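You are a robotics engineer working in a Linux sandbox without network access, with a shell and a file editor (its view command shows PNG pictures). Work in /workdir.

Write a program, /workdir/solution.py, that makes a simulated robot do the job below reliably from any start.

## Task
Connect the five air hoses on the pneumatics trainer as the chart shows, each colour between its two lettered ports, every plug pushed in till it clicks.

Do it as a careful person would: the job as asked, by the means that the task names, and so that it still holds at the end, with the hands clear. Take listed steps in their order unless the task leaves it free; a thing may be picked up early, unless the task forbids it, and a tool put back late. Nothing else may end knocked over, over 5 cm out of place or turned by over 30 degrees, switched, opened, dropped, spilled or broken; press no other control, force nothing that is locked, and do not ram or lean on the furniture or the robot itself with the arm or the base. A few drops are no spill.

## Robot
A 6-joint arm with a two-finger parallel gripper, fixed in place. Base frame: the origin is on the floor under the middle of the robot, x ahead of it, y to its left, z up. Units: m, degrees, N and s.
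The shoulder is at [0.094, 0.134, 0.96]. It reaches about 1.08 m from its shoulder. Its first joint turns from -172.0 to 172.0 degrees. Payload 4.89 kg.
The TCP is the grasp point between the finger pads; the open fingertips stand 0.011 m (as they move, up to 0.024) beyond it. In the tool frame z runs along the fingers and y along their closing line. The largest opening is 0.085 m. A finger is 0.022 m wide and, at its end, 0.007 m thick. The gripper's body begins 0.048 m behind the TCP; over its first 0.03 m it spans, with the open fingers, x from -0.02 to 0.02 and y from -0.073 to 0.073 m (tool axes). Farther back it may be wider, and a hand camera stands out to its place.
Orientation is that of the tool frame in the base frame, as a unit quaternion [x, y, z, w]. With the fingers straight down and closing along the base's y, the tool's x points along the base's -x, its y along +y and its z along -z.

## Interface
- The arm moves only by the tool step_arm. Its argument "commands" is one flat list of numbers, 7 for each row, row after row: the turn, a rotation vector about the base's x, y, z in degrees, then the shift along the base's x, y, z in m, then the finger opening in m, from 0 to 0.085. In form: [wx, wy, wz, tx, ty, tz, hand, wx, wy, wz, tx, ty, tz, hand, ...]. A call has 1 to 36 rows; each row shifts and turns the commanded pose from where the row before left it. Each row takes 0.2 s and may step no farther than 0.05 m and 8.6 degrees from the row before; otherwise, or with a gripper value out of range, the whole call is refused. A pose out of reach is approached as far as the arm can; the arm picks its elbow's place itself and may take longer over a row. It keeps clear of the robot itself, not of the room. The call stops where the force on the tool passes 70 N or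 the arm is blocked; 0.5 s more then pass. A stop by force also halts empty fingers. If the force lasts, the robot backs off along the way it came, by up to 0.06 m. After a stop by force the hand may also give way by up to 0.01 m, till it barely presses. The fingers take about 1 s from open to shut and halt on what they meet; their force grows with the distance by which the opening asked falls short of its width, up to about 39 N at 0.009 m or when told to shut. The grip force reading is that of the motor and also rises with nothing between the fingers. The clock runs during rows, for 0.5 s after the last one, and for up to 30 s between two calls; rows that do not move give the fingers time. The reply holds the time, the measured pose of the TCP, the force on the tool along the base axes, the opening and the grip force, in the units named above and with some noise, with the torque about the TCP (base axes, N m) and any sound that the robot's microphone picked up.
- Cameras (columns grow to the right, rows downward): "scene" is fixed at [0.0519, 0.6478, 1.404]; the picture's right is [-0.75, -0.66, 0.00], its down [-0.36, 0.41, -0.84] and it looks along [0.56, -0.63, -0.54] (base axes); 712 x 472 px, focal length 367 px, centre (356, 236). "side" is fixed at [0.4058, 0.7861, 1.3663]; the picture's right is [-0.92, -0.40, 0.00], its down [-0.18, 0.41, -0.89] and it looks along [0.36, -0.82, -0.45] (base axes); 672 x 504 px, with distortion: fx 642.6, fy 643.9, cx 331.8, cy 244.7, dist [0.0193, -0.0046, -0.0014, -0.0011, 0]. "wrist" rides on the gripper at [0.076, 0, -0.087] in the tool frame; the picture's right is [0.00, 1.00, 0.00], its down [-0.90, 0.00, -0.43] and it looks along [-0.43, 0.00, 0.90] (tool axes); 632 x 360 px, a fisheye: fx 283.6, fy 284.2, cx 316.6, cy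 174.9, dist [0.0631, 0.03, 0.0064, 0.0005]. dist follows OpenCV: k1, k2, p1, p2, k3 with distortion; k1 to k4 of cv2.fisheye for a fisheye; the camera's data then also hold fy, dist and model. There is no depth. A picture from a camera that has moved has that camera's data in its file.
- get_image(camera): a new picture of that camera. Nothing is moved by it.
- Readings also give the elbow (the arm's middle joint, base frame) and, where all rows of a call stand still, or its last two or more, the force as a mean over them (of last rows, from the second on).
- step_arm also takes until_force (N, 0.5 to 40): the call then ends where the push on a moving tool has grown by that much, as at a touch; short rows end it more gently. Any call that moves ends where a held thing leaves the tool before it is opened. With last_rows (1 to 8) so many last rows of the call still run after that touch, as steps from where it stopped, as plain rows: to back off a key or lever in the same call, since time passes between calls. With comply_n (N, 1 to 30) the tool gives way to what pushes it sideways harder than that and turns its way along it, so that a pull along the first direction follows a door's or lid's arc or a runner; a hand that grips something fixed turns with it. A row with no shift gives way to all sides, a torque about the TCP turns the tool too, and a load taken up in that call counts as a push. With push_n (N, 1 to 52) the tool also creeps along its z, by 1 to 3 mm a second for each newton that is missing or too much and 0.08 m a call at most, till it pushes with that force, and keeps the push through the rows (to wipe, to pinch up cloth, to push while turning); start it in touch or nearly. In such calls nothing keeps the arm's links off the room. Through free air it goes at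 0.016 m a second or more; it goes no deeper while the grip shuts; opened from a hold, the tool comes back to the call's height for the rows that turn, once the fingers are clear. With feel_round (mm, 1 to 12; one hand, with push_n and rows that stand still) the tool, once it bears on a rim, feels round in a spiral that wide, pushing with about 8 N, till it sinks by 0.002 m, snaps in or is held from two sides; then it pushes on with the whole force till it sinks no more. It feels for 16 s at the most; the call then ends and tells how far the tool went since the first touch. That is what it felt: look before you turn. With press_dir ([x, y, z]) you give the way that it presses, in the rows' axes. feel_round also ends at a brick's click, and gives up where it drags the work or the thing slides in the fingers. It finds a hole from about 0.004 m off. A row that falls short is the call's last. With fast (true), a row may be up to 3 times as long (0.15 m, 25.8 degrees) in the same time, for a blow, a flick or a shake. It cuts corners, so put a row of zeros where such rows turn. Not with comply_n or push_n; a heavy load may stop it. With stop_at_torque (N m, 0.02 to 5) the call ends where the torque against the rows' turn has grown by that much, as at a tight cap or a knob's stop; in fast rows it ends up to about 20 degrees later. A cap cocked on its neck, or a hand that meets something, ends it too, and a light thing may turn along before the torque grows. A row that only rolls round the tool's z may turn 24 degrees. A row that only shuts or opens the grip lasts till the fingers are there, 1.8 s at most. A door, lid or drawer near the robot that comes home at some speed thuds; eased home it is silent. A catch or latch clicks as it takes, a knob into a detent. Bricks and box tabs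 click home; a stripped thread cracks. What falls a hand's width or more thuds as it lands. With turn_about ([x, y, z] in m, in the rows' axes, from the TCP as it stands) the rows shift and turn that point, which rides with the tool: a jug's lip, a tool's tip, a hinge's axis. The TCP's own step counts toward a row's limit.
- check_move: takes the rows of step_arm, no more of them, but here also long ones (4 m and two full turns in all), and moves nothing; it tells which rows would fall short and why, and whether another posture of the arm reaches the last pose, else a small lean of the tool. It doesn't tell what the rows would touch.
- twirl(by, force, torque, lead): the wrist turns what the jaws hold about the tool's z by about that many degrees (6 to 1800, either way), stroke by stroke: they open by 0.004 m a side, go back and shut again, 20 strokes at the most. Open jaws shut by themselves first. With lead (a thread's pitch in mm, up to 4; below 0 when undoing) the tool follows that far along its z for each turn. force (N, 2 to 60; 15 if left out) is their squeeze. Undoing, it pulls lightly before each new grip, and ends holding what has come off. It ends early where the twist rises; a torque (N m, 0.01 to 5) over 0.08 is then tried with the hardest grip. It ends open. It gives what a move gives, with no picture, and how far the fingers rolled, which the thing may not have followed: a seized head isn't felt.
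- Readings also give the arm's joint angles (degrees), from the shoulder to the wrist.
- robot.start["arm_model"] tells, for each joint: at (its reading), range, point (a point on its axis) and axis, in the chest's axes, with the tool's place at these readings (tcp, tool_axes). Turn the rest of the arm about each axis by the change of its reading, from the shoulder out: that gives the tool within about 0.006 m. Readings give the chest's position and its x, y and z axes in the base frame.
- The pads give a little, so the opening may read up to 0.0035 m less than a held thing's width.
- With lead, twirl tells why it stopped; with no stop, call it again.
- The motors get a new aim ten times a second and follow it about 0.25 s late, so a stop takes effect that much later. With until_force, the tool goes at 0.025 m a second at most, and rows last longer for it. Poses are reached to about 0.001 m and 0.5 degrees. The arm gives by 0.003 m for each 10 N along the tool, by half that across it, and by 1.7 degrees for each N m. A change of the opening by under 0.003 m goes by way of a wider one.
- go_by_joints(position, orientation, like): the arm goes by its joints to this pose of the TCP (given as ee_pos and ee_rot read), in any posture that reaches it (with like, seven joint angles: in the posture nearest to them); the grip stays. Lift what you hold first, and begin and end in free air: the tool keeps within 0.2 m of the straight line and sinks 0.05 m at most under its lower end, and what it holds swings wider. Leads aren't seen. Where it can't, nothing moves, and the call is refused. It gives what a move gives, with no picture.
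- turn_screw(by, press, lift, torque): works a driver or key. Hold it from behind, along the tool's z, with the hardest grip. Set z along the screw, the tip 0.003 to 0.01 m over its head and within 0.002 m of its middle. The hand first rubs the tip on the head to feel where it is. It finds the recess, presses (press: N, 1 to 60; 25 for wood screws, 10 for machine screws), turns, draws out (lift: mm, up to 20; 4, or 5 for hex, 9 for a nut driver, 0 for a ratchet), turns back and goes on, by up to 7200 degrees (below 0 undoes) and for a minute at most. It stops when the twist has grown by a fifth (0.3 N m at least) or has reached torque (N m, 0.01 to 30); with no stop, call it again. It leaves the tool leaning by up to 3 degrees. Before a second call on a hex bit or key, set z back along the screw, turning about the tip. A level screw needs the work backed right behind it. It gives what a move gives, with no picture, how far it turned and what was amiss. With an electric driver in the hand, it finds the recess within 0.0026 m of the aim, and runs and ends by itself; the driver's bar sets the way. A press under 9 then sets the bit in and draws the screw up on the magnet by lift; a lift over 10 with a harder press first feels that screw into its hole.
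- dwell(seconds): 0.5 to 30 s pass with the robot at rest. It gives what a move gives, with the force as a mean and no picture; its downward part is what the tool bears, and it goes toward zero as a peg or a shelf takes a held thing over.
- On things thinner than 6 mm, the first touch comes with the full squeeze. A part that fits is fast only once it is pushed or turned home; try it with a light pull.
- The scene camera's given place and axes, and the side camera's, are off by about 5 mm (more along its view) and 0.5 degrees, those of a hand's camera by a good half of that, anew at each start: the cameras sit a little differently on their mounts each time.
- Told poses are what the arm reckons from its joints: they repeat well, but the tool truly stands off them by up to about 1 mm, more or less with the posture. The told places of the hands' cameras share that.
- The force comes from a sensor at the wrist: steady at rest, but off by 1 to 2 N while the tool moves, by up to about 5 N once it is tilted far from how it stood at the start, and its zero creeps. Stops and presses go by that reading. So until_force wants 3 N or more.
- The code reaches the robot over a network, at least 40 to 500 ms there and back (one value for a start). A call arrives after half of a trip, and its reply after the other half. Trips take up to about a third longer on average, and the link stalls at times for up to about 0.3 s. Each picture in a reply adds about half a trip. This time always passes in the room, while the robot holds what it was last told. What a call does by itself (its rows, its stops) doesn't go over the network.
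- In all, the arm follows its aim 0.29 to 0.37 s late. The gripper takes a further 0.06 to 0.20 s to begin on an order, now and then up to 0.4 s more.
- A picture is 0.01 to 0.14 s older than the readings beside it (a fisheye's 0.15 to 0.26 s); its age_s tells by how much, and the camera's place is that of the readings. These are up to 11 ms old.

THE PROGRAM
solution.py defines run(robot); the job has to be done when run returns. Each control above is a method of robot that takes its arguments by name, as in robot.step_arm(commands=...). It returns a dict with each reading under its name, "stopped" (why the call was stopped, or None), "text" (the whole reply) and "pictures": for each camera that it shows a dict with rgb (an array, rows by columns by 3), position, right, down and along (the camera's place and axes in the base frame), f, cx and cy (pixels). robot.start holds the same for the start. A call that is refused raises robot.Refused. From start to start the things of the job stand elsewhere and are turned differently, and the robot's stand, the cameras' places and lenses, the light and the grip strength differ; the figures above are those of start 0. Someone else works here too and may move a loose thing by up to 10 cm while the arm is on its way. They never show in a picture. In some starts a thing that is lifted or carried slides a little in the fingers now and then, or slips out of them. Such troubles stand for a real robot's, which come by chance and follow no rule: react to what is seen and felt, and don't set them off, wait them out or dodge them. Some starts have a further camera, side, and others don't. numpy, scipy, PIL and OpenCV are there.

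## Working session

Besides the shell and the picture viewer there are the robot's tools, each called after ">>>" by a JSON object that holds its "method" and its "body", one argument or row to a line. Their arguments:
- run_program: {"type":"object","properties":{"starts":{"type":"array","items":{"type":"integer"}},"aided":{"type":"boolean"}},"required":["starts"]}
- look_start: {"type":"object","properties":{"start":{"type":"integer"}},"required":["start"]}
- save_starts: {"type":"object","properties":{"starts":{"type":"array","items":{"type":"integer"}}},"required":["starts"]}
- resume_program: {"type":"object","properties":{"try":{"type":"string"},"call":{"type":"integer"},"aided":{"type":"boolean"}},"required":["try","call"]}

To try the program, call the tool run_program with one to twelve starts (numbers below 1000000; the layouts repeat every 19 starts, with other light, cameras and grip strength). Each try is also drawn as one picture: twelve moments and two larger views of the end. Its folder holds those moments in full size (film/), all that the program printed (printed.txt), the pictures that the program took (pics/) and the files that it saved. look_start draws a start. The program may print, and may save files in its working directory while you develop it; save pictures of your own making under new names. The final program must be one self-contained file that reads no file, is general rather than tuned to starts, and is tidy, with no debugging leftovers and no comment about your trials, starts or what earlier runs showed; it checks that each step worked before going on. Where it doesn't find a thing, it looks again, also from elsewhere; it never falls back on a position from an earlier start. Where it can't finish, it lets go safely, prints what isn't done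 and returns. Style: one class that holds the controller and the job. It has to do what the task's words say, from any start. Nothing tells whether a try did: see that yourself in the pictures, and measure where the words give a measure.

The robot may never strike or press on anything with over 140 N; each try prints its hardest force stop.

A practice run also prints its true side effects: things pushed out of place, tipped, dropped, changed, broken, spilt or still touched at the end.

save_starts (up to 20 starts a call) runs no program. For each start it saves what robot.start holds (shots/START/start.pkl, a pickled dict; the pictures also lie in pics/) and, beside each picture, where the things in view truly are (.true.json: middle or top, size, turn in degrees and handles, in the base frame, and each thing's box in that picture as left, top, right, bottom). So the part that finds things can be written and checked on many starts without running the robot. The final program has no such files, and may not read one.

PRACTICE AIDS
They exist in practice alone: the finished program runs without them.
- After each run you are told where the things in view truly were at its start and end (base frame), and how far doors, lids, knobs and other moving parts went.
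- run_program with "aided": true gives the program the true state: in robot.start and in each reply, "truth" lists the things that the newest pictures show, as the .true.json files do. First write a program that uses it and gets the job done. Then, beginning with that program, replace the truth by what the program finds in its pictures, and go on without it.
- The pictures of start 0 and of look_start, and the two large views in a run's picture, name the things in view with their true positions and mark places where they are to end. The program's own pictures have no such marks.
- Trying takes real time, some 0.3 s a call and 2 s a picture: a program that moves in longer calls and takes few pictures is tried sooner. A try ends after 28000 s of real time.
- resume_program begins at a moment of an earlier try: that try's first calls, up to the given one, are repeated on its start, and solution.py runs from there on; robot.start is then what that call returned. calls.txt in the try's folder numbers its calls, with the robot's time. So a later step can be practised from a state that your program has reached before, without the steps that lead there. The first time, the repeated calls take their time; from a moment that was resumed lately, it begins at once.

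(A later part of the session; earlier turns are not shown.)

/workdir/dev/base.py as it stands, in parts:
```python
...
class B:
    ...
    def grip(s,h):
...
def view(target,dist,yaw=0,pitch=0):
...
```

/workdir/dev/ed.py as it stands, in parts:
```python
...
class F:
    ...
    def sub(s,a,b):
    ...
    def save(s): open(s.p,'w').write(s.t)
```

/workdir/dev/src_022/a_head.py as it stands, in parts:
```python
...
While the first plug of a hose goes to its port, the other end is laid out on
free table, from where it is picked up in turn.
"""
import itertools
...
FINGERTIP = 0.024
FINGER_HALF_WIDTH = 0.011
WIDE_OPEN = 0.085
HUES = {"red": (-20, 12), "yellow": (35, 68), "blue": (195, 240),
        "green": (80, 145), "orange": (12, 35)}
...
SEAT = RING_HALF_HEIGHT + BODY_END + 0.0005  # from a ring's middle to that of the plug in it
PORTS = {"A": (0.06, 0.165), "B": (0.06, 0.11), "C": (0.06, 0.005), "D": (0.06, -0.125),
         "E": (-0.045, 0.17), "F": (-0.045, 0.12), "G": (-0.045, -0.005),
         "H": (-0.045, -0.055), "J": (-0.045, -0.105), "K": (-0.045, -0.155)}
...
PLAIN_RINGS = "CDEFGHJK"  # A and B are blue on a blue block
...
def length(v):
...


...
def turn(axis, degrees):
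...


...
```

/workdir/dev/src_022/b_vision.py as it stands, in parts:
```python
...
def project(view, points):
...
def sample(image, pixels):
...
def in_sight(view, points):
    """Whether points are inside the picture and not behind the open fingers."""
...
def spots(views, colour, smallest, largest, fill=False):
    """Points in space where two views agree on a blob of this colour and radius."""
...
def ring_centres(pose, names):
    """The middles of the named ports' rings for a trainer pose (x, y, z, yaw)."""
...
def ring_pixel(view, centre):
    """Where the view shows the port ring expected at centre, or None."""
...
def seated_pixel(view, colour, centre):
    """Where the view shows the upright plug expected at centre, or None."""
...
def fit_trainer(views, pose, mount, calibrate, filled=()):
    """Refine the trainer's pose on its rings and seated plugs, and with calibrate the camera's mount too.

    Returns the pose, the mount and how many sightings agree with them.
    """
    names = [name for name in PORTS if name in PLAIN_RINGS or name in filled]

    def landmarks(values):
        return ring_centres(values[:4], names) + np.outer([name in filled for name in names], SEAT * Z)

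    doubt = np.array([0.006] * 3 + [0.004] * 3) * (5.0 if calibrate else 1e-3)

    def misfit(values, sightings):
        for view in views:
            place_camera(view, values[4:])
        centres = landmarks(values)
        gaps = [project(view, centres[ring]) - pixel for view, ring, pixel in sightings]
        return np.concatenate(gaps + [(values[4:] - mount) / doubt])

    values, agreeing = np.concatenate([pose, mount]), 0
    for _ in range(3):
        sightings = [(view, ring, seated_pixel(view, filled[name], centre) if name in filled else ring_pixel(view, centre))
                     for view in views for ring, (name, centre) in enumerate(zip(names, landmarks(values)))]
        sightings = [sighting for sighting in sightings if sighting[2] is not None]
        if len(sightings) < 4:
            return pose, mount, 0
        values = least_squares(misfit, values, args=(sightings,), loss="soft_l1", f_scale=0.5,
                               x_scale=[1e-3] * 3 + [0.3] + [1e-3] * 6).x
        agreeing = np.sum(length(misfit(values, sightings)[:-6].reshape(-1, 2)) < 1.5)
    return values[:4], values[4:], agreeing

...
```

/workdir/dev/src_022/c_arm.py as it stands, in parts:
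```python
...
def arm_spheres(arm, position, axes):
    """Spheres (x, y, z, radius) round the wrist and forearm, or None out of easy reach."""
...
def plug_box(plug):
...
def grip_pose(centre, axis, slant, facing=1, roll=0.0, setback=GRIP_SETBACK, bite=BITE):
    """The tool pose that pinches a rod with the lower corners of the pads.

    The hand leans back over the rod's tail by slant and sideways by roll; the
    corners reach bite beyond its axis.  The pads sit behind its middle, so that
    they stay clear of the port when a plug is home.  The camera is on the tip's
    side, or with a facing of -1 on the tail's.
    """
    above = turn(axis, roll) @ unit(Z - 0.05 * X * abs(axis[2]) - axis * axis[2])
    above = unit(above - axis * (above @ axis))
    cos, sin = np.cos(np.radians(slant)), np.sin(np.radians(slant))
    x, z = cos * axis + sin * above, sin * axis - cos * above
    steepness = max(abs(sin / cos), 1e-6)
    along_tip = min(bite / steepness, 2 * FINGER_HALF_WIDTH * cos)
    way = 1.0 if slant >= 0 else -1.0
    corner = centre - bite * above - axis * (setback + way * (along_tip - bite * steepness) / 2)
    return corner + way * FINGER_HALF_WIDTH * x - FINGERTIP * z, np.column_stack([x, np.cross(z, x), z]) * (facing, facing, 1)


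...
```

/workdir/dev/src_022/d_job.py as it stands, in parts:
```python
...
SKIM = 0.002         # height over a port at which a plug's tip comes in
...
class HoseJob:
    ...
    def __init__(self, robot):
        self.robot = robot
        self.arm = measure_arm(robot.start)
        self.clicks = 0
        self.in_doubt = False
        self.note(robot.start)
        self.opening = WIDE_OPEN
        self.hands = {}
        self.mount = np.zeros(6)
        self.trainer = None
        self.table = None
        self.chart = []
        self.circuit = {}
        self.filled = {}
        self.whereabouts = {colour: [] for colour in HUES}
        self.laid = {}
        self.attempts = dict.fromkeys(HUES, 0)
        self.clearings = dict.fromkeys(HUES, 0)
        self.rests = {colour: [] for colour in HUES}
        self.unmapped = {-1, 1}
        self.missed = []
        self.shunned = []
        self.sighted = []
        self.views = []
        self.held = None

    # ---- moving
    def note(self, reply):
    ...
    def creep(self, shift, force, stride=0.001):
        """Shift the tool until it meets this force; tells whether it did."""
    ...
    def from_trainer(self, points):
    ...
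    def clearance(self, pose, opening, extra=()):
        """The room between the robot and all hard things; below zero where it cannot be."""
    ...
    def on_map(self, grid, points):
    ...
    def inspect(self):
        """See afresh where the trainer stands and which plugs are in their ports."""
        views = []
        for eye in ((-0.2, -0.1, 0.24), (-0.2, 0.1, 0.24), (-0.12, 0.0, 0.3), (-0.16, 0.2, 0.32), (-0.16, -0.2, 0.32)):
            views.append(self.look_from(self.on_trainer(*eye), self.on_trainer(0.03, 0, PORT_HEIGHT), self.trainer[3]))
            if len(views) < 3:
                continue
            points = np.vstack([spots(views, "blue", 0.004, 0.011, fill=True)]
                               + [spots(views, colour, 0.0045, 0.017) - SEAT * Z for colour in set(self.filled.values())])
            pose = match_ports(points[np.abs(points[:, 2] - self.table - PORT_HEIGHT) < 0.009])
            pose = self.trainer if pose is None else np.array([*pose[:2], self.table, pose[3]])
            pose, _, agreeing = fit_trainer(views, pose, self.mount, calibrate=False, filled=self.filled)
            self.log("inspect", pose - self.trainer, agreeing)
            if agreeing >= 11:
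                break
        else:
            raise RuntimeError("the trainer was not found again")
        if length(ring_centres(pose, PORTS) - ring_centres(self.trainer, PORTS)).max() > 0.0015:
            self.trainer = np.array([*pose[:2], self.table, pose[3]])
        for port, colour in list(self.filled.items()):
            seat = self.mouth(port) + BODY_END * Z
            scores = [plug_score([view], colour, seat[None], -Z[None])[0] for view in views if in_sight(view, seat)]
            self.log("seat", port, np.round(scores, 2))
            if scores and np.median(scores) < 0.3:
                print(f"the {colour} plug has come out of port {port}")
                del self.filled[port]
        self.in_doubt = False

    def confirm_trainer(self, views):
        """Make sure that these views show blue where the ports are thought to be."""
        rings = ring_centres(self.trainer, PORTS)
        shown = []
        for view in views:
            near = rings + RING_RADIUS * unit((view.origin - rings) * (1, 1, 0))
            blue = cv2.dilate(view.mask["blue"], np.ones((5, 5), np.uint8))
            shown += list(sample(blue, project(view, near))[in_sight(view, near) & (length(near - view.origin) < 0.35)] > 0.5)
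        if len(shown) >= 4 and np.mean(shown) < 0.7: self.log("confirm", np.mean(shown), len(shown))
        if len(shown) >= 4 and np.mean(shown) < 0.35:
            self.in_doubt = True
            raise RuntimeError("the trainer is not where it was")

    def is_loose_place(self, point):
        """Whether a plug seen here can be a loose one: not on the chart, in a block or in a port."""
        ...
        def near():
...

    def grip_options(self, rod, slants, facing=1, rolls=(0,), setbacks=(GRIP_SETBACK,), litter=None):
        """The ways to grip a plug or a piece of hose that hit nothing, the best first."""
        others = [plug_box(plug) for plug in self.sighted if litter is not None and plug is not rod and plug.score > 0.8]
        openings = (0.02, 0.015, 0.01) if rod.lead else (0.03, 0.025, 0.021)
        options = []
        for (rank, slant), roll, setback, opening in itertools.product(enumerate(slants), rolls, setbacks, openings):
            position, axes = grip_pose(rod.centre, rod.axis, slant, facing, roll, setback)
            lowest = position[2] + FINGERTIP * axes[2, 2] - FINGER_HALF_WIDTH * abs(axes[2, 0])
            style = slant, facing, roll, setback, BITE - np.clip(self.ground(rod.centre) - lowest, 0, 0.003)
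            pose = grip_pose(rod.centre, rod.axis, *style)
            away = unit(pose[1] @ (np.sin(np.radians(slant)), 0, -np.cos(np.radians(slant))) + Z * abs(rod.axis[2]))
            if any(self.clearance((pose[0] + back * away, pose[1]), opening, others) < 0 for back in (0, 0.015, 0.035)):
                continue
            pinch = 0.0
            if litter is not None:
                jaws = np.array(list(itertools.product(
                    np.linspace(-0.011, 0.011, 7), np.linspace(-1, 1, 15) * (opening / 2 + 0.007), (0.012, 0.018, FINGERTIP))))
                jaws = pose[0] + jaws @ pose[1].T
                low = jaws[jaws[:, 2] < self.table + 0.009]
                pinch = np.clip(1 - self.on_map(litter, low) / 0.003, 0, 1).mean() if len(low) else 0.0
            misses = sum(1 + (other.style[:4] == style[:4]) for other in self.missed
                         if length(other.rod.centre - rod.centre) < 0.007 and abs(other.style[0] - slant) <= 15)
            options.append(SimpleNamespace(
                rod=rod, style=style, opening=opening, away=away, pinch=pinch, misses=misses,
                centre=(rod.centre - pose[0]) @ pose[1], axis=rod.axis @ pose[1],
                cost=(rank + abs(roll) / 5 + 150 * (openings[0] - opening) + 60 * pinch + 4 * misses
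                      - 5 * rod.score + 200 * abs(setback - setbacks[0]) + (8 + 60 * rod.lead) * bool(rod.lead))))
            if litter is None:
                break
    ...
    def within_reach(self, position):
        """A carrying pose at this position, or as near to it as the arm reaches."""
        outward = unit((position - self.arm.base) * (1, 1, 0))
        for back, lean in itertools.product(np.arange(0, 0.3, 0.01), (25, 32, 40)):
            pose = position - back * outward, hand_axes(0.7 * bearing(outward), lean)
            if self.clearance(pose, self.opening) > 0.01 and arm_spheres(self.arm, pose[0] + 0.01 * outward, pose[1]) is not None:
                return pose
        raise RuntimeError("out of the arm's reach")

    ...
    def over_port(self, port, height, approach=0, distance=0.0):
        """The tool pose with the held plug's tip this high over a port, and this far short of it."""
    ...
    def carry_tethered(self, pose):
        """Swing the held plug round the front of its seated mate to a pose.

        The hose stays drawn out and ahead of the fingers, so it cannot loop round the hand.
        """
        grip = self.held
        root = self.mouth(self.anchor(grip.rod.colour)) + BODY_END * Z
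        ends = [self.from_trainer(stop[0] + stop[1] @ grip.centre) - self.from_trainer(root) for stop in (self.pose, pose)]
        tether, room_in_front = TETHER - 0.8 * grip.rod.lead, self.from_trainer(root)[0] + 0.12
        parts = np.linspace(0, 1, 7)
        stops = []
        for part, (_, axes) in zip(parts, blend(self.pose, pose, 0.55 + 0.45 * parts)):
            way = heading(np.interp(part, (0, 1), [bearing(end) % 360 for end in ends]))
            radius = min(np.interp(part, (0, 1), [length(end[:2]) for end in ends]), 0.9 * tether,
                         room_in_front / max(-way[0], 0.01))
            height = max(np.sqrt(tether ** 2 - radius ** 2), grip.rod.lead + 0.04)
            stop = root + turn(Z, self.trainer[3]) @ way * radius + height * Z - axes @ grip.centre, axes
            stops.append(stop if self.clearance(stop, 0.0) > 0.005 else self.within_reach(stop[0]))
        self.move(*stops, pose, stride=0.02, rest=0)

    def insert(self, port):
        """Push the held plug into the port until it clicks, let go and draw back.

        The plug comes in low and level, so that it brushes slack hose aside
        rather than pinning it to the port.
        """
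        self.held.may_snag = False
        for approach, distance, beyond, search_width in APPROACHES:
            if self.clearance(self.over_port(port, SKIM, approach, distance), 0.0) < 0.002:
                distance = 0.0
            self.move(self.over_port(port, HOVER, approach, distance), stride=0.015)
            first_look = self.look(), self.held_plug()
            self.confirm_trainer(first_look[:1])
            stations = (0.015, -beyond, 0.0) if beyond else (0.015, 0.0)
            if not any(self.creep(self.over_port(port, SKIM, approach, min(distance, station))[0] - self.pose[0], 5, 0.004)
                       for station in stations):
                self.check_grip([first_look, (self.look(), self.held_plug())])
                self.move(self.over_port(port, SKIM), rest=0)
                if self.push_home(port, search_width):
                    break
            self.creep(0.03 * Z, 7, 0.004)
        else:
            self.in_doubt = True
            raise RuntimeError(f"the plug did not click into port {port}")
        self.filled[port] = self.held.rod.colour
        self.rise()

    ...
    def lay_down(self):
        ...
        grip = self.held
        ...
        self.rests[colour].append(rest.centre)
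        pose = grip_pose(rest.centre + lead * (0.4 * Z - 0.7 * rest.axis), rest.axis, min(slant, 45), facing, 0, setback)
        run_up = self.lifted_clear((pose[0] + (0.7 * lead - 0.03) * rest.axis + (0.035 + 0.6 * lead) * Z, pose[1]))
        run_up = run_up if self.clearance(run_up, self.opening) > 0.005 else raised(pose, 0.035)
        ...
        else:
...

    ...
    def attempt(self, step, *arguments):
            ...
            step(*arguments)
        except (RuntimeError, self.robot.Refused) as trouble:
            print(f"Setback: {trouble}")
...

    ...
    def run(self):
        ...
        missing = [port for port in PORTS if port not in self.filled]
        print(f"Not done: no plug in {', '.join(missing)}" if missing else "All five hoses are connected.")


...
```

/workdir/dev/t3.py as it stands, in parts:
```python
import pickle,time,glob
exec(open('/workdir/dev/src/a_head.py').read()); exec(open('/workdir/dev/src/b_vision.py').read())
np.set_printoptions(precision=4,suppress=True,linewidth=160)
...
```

```bash
cd /workdir && python3 - <<'E'
import sys; sys.path.insert(0,'dev')
from ed import F
f=F('a_head.py')
f.sub('''free table, from where it is picked up in turn.
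"""''','''free table, from where it is picked up in turn.  A hose that is in the way or
lies badly for the hand is first laid out afresh.  Every plug is tried with a
light pull before it is let go, and all ports are looked over at the end.
"""''')
f.save()
f=F('b_vision.py')
f.sub('''    values, agreeing = np.concatenate([pose, mount]), 0
    for _ in range(3):
        sightings = [(view, ring, seated_pixel(view, filled[name], centre) if name in filled else ring_pixel(view, centre))
''','''    def sight(view, name, centre):
        return seated_pixel(view, filled[name], centre) if name in filled else ring_pixel(view, centre)

    values, agreeing = np.concatenate([pose, mount]), 0
    for _ in range(3):
        sightings = [(view, ring, sight(view, name, centre))
''')
f.sub('''    names = [name for name in PORTS if name in PLAIN_RINGS or name in filled]

    def landmarks(values):
        return ring_centres(values[:4], names) + np.outer([name in filled for name in names], SEAT * Z)

    doubt = np.array([0.006] * 3 + [0.004] * 3) * (5.0 if calibrate else 1e-3)
''','''    names = [name for name in PORTS if name in PLAIN_RINGS or name in filled]
    doubt = np.array([0.006] * 3 + [0.004] * 3) * (5.0 if calibrate else 1e-3)

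    def landmarks(values):
        return ring_centres(values[:4], names) + np.outer([name in filled for name in names], SEAT * Z)
''')
f.save()
f=F('c_arm.py')
f.sub('''    return corner + way * FINGER_HALF_WIDTH * x - FINGERTIP * z, np.column_stack([x, np.cross(z, x), z]) * (facing, facing, 1)
''','''    axes = np.column_stack([x, np.cross(z, x), z]) * (facing, facing, 1)
    return corner + way * FINGER_HALF_WIDTH * x - FINGERTIP * z, axes
''')
f.save()
f=F('d_job.py')
f.sub('''            points = np.vstack([spots(views, "blue", 0.004, 0.011, fill=True)]
                               + [spots(views, colour, 0.0045, 0.017) - SEAT * Z for colour in set(self.filled.values())])
''','''            seated = [spots(views, colour, 0.0045, 0.017) - SEAT * Z for colour in sorted(set(self.filled.values()))]
            points = np.vstack([spots(views, "blue", 0.004, 0.011, fill=True), *seated])
''')
f.sub('''        views = []
        for eye in ((-0.2, -0.1, 0.24), (-0.2, 0.1, 0.24), (-0.12, 0.0, 0.3), (-0.16, 0.2, 0.32), (-0.16, -0.2, 0.32)):
''','''        self.in_doubt = True
        views = []
        for eye in ((-0.2, -0.1, 0.24), (-0.2, 0.1, 0.24), (-0.12, 0.0, 0.3), (-0.16, 0.2, 0.32), (-0.16, -0.2, 0.32)):
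''')
f.sub('''            shown += list(sample(blue, project(view, near))[in_sight(view, near) & (length(near - view.origin) < 0.35)] > 0.5)
''','''            near = near[in_sight(view, near) & (length(near - view.origin) < 0.35)]
            shown += list(sample(blue, project(view, near)) > 0.5)
''')
f.sub('''        others = [plug_box(plug) for plug in self.sighted if litter is not None and plug is not rod and plug.score > 0.8]
''','''        others = [plug_box(plug) for plug in self.sighted
                  if litter is not None and plug is not rod and plug.score > 0.8]
''')
f.sub('''            pinch = 0.0
            if litter is not None:
                jaws = np.array(list(itertools.product(
                    np.linspace(-0.011, 0.011, 7), np.linspace(-1, 1, 15) * (opening / 2 + 0.007), (0.012, 0.018, FINGERTIP))))
                jaws = pose[0] + jaws @ pose[1].T
                low = jaws[jaws[:, 2] < self.table + 0.009]
                pinch = np.clip(1 - self.on_map(litter, low) / 0.003, 0, 1).mean() if len(low) else 0.0
''','''            pinch = 0.0 if litter is None else self.pinch_risk(pose, opening, litter)
''')
f.sub('''    def grip_options(self, rod,''','''    def pinch_risk(self, pose, opening, litter):
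        """How much of the table between the fingertips is taken up by other hoses."""
        jaws = np.array(list(itertools.product(
            np.linspace(-FINGER_HALF_WIDTH, FINGER_HALF_WIDTH, 7), np.linspace(-1, 1, 15) * (opening / 2 + 0.007),
            (0.012, 0.018, FINGERTIP))))
        jaws = pose[0] + jaws @ pose[1].T
        low = jaws[jaws[:, 2] < self.table + 0.009]
        return np.clip(1 - self.on_map(litter, low) / 0.003, 0, 1).mean() if len(low) else 0.0

    def grip_options(self, rod,''')
f.sub('''            if self.clearance(pose, self.opening) > 0.01 and arm_spheres(self.arm, pose[0] + 0.01 * outward, pose[1]) is not None:
                return pose
''','''            reach_to_spare = arm_spheres(self.arm, pose[0] + 0.01 * outward, pose[1]) is not None
            if reach_to_spare and self.clearance(pose, self.opening) > 0.01:
                return pose
''')
f.sub('''        ends = [self.from_trainer(stop[0] + stop[1] @ grip.centre) - self.from_trainer(root) for stop in (self.pose, pose)]
''','''        ends = [self.from_trainer(position + axes @ grip.centre) - self.from_trainer(root)
                for position, axes in (self.pose, pose)]
''')
f.sub('''            if not any(self.creep(self.over_port(port, SKIM, approach, min(distance, station))[0] - self.pose[0], 5, 0.004)
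                       for station in stations):
''','''            way_in = [self.over_port(port, SKIM, approach, min(distance, station))[0] for station in stations]
            if not any(self.creep(point - self.pose[0], 5, 0.004) for point in way_in):
''')
f.sub('''        pose = grip_pose(rest.centre + lead * (0.4 * Z - 0.7 * rest.axis), rest.axis, min(slant, 45), facing, 0, setback)
''','''        gripped = rest.centre + lead * (0.4 * Z - 0.7 * rest.axis)
        pose = grip_pose(gripped, rest.axis, min(slant, 45), facing, 0, setback)
''')
f.sub('''        except (RuntimeError, self.robot.Refused) as trouble:''','''        except (RuntimeError, ValueError, self.robot.Refused) as trouble:''')
f.sub('''        print(f"Not done: no plug in {', '.join(missing)}" if missing else "All five hoses are connected.")
''','''        if missing:
            print(f"Not done: no plug in {', '.join(missing)}.")
        elif self.in_doubt:
            print("All plugs went in, but the last look over the ports is not done.")
        else:
            print("All five hoses are connected.")
''')
f.sub('''print(f"the {colour} plug has come out''','''print(f"Setback: the {colour} plug has come out''')
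f.sub('''        self.clicks = 0
        self.in_doubt = False
        self.note(robot.start)
        self.opening = WIDE_OPEN
        self.hands = {}
        self.mount = np.zeros(6)
        self.trainer = None
        self.table = None
        self.chart = []
        self.circuit = {}
        self.filled = {}
        self.whereabouts = {colour: [] for colour in HUES}
        self.laid = {}
        self.attempts = dict.fromkeys(HUES, 0)
        self.clearings = dict.fromkeys(HUES, 0)
        self.rests = {colour: [] for colour in HUES}
        self.unmapped = {-1, 1}
        self.missed = []
        self.shunned = []
        self.sighted = []
        self.views = []
        self.held = None
''','''        self.clicks = 0
        self.in_doubt = False                               # whether the ports need looking over
        self.note(robot.start)
        self.opening = WIDE_OPEN
        self.held = None                                    # the grip in use
        self.hands = {}                                     # the hand's spheres for each opening
        self.mount = np.zeros(6)                            # how the camera sits off its told pose
        self.trainer = None                                 # x, y, z, yaw
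        self.table = None                                   # its height
        self.chart = []                                     # boxes round the chart and its stand
        self.circuit = {}                                   # colour: its two ports
        self.filled = {}                                    # port: the colour that is in it
        self.views = []                                     # of the last scan
        self.sighted = []                                   # the loose plugs in those views
        self.unmapped = {-1, 1}                             # sides of the trainer to be scanned again
        self.whereabouts = {colour: [] for colour in HUES}  # where loose plugs were last known
        self.laid = {}                                      # colour: how a plug was last put down
        self.rests = {colour: [] for colour in HUES}        # all places where one was put down
        self.missed = []                                    # grips that did not take
        self.shunned = []                                   # plugs for which there was no grip
        self.attempts = dict.fromkeys(HUES, 0)
        self.clearings = dict.fromkeys(HUES, 0)             # how often a hose was moved out of the way
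''')
f.save()
E
dev/build.sh final && awk 'length>120 {print FNR": "length": "$0}' solution.py; grep -n "log\b\|log(" solution.py; python3 - <<'E'
import numpy as np
from scipy import ndimage
print(ndimage.map_coordinates(np.ones((4,4)),[np.zeros(0),np.zeros(0)],order=1))
E
cat dev/mock.py | head -80
```

```text
[]
import pickle,json,glob,sys,time,inspect as I,collections
for f in sorted(glob.glob('/workdir/dev/src/[a-d]_*.py')): exec(compile(open(f).read(),f,'exec'))
np.set_printoptions(precision=3,suppress=True)
trace_hose=lambda *a:[]; fit_plug=lambda v,c,ce,ax,**k:(ce,ax); plug_score=lambda *a:[1.0]; fit_trainer=lambda v,p,m,**k:(p,m,99)
class R:
    class Refused(Exception): pass
    def __init__(s,n):
        s.start=pickle.load(open(f'/workdir/shots/{n}/start.pkl','rb')); s.p=np.array(s.start['ee_pos']); s.R=Rotation.from_quat(s.start['ee_rot']); s.bad=collections.Counter(); s.worst={}; s.rows=0
    def step_arm(s,commands,**k):
        who=[f.function for f in I.stack(0)[2:6] if f.function not in('move','creep','send','travel')][0]
        for r in np.reshape(commands,(-1,7)):
            assert length(r[:3])<=8.6 and length(r[3:6])<=0.05,(who,r)
            s.p=s.p+r[3:6]; s.R=Rotation.from_rotvec(r[:3],degrees=True)*s.R; s.rows+=1
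            if s.job.trainer is not None and s.rows%2:
                c=s.job.clearance((s.p,s.R.as_matrix()),s.job.opening)
                if c<(-0.0065 if who in('pick','set_fingers') else -0.001): s.bad[who]+=1; s.bad[who]==1 and c==-1 and sys.stderr.write(f'  {who} {s.job.story[-4:]} {s.p} {s.R.as_matrix()[:,2]}\n'); s.worst[who]=round(float(min(s.worst.get(who,0),c)),3)
        return dict(ee_pos=s.p,ee_rot=s.R.as_quat(),width=max(r[6],0.014),stopped=None,wrist_force=[0,0,0])
class J(HoseJob):
    def log(s,*a):
        if a[0]=='rest': s.story+='_'
        if V and a[0] in ('rest','tail') and len(s.story)<V: sys.stderr.write(f'  {a} {[s.from_trainer(p.centre)[:2] for p in s.W if s.from_trainer(p.centre)[1]*a[-1 if a[0]=="tail" else 1][1]>0]}\n'.replace('array',''))
    def look(s): return SimpleNamespace(origin=s.pose[0]+s.pose[1]@CAMERA_IN_HAND)
    def find_trainer(s):
        s.move((s.arm.base+(0.55,0.1,0.24),hand_axes(0,12))); s.trainer=s.T; s.table=0.85; return []
    def read_chart(s):
        s.circuit={'red':['E','A'],'yellow':['F','G'],'blue':['H','B'],'green':['J','C'],'orange':['K','D']}
        ax=turn(Z,s.T[3]); s.chart=[make_box(s.on_trainer(0.135,0,0),ax@turn(Y,30),(-0.011,0.025),(-0.222,0.222),(0,0.33))]; return []
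    def take_in(s,views):
        s.litter['other'][:]=False; s.views=views; s.sighted=[make_rod(p.colour,p.centre.copy(),p.axis.copy()) for p in s.W]
        for c in HUES:
            s.litter[c][:]=False; s.whereabouts[c]=[]
            for p in s.W:
                if p.colour==c:
                    s.whereabouts[c].append(make_rod(c,p.centre.copy(),p.axis.copy()))
                    for t in np.arange(-0.14,0.02,0.002):
                        i=((p.centre+t*p.axis)[:2]-s.corner)/CELL; w=3 if t>-0.02 else 1; i=i.astype(int); s.litter[c][i[0]-w:i[0]+w,i[1]-w:i[1]+w]=True
    def confirm_trainer(s,v): pass
    def check_grip(s,v): pass
    def inspect(s): s.in_doubt=False
    def hanging_plug(s,c): return s.pose[0]+(0.07,0,-0.29)
    def pick(s,g):
        super().pick(g); s.W.remove(min(s.W,key=lambda p:length(p.centre-g.rod.centre))) if 0 else s.W.pop(int(np.argmin([length(p.centre-g.rod.centre) for p in s.W]))); s.story+=f' {g.style[0]}'
        g.centre=(g.rod.centre-grip_pose(g.rod.centre,g.rod.axis,*g.style)[0])@s.pose[1]
    def lay_tail(s,tail,port):
        c=s.held.rod.colour; super().lay_tail(tail,port); s.W=[p for p in s.W if p.colour!=c]+[make_rod(c,s.laid[c].centre,s.laid[c].axis)]
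    def lay_down(s):
        c=s.held.rod.colour; super().lay_down(); p,a=s.laid[c].centre,s.laid[c].axis
        if not s.anchor(c): s.W=[q for q in s.W if q.colour!=c]+[make_rod(c,p-SPAN*a,-a)]; l=s.from_trainer(p); s.story+=f'{c[0]}({l[0]:.2f},{l[1]:.2f},{bearing(a):.0f})'
        s.W.append(make_rod(c,p,a))
    def push_home(s,port,w):
        if FAIL and port not in s.failed: s.nf+=1; (s.nf%4==0) and s.failed.add(port); return False
        s.story+=port; return True
import os; V=int(os.environ.get('V',0)); FAIL=int(sys.argv[1])
for n in map(int,sys.argv[2:]):
    T={}
    for f in glob.glob(f'/workdir/shots/{n}/**/*.true.json',recursive=True):
        d=json.load(open(f)); d=d if isinstance(d,list) else [v for v in d.values() if isinstance(v,list)][0]
        for t in d: T[t['name'],tuple(t['centre'])]=t
    tr=[t for k,t in T.items() if 'trainer' in k[0]]
    tr=tr or {2:[dict(centre=[.701,-.06],yaw=-94)],12:[dict(centre=[.747,-.102],yaw=-90)]}.get(n)
    if not tr:
        ys=[k[1] for k in T if 'hose plug' in k[0]]; ys=np.array(ys); y=(ys[ys[:,1]>0,1].min()+ys[ys[:,1]<0,1].max())/2; tr=[dict(centre=[ys[:,0].mean()+0.01,y],yaw=-90)]
    r=R(n); j=J(r); r.job=j; j.story=''; j.failed=set(); j.nf=0; j.T=np.array([*tr[0]['centre'][:2],0.85,tr[0]['yaw']+90]); j.W=[]
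    for c in HUES:
        P=np.array([k[1] for k in T if k[0]==c+' hose plug']); H=[k[1] for k in T if k[0]==c+' air hose']
        ax=unit((P.mean(0)-H[0])*(1,1,0)) if H else -X
        j.W+=[make_rod(c,np.array([*p[:2],0.8565]),ax) for p in P]
    t=time.time(); out=[]; print_=print; print=lambda *a:out.append(a[0]); j.run(); print=print_
    print(n,j.T[:2],j.story,r.worst,dict(r.bad),set(o for o in out if 'All five' not in o and 'not click' not in o) or '',f'{time.time()-t:.0f}s',flush=True)
```

```bash
cd /workdir && timeout 400 python3 dev/mock.py 0 0 && cp -r dev/src dev/src_023 && cp solution.py dev/final_023.py
```

```text
0 [ 0.735 -0.063]  0_g(0.12,0.44,-55) 45J 45C 0_o(0.12,0.44,-55) 0_b(-0.04,-0.32,95) 45B 45H 45D 45K 15_y(0.00,0.29,-85) 45F 45G 0_r(-0.02,0.29,-145) 45A 45E {} {}  88s
```

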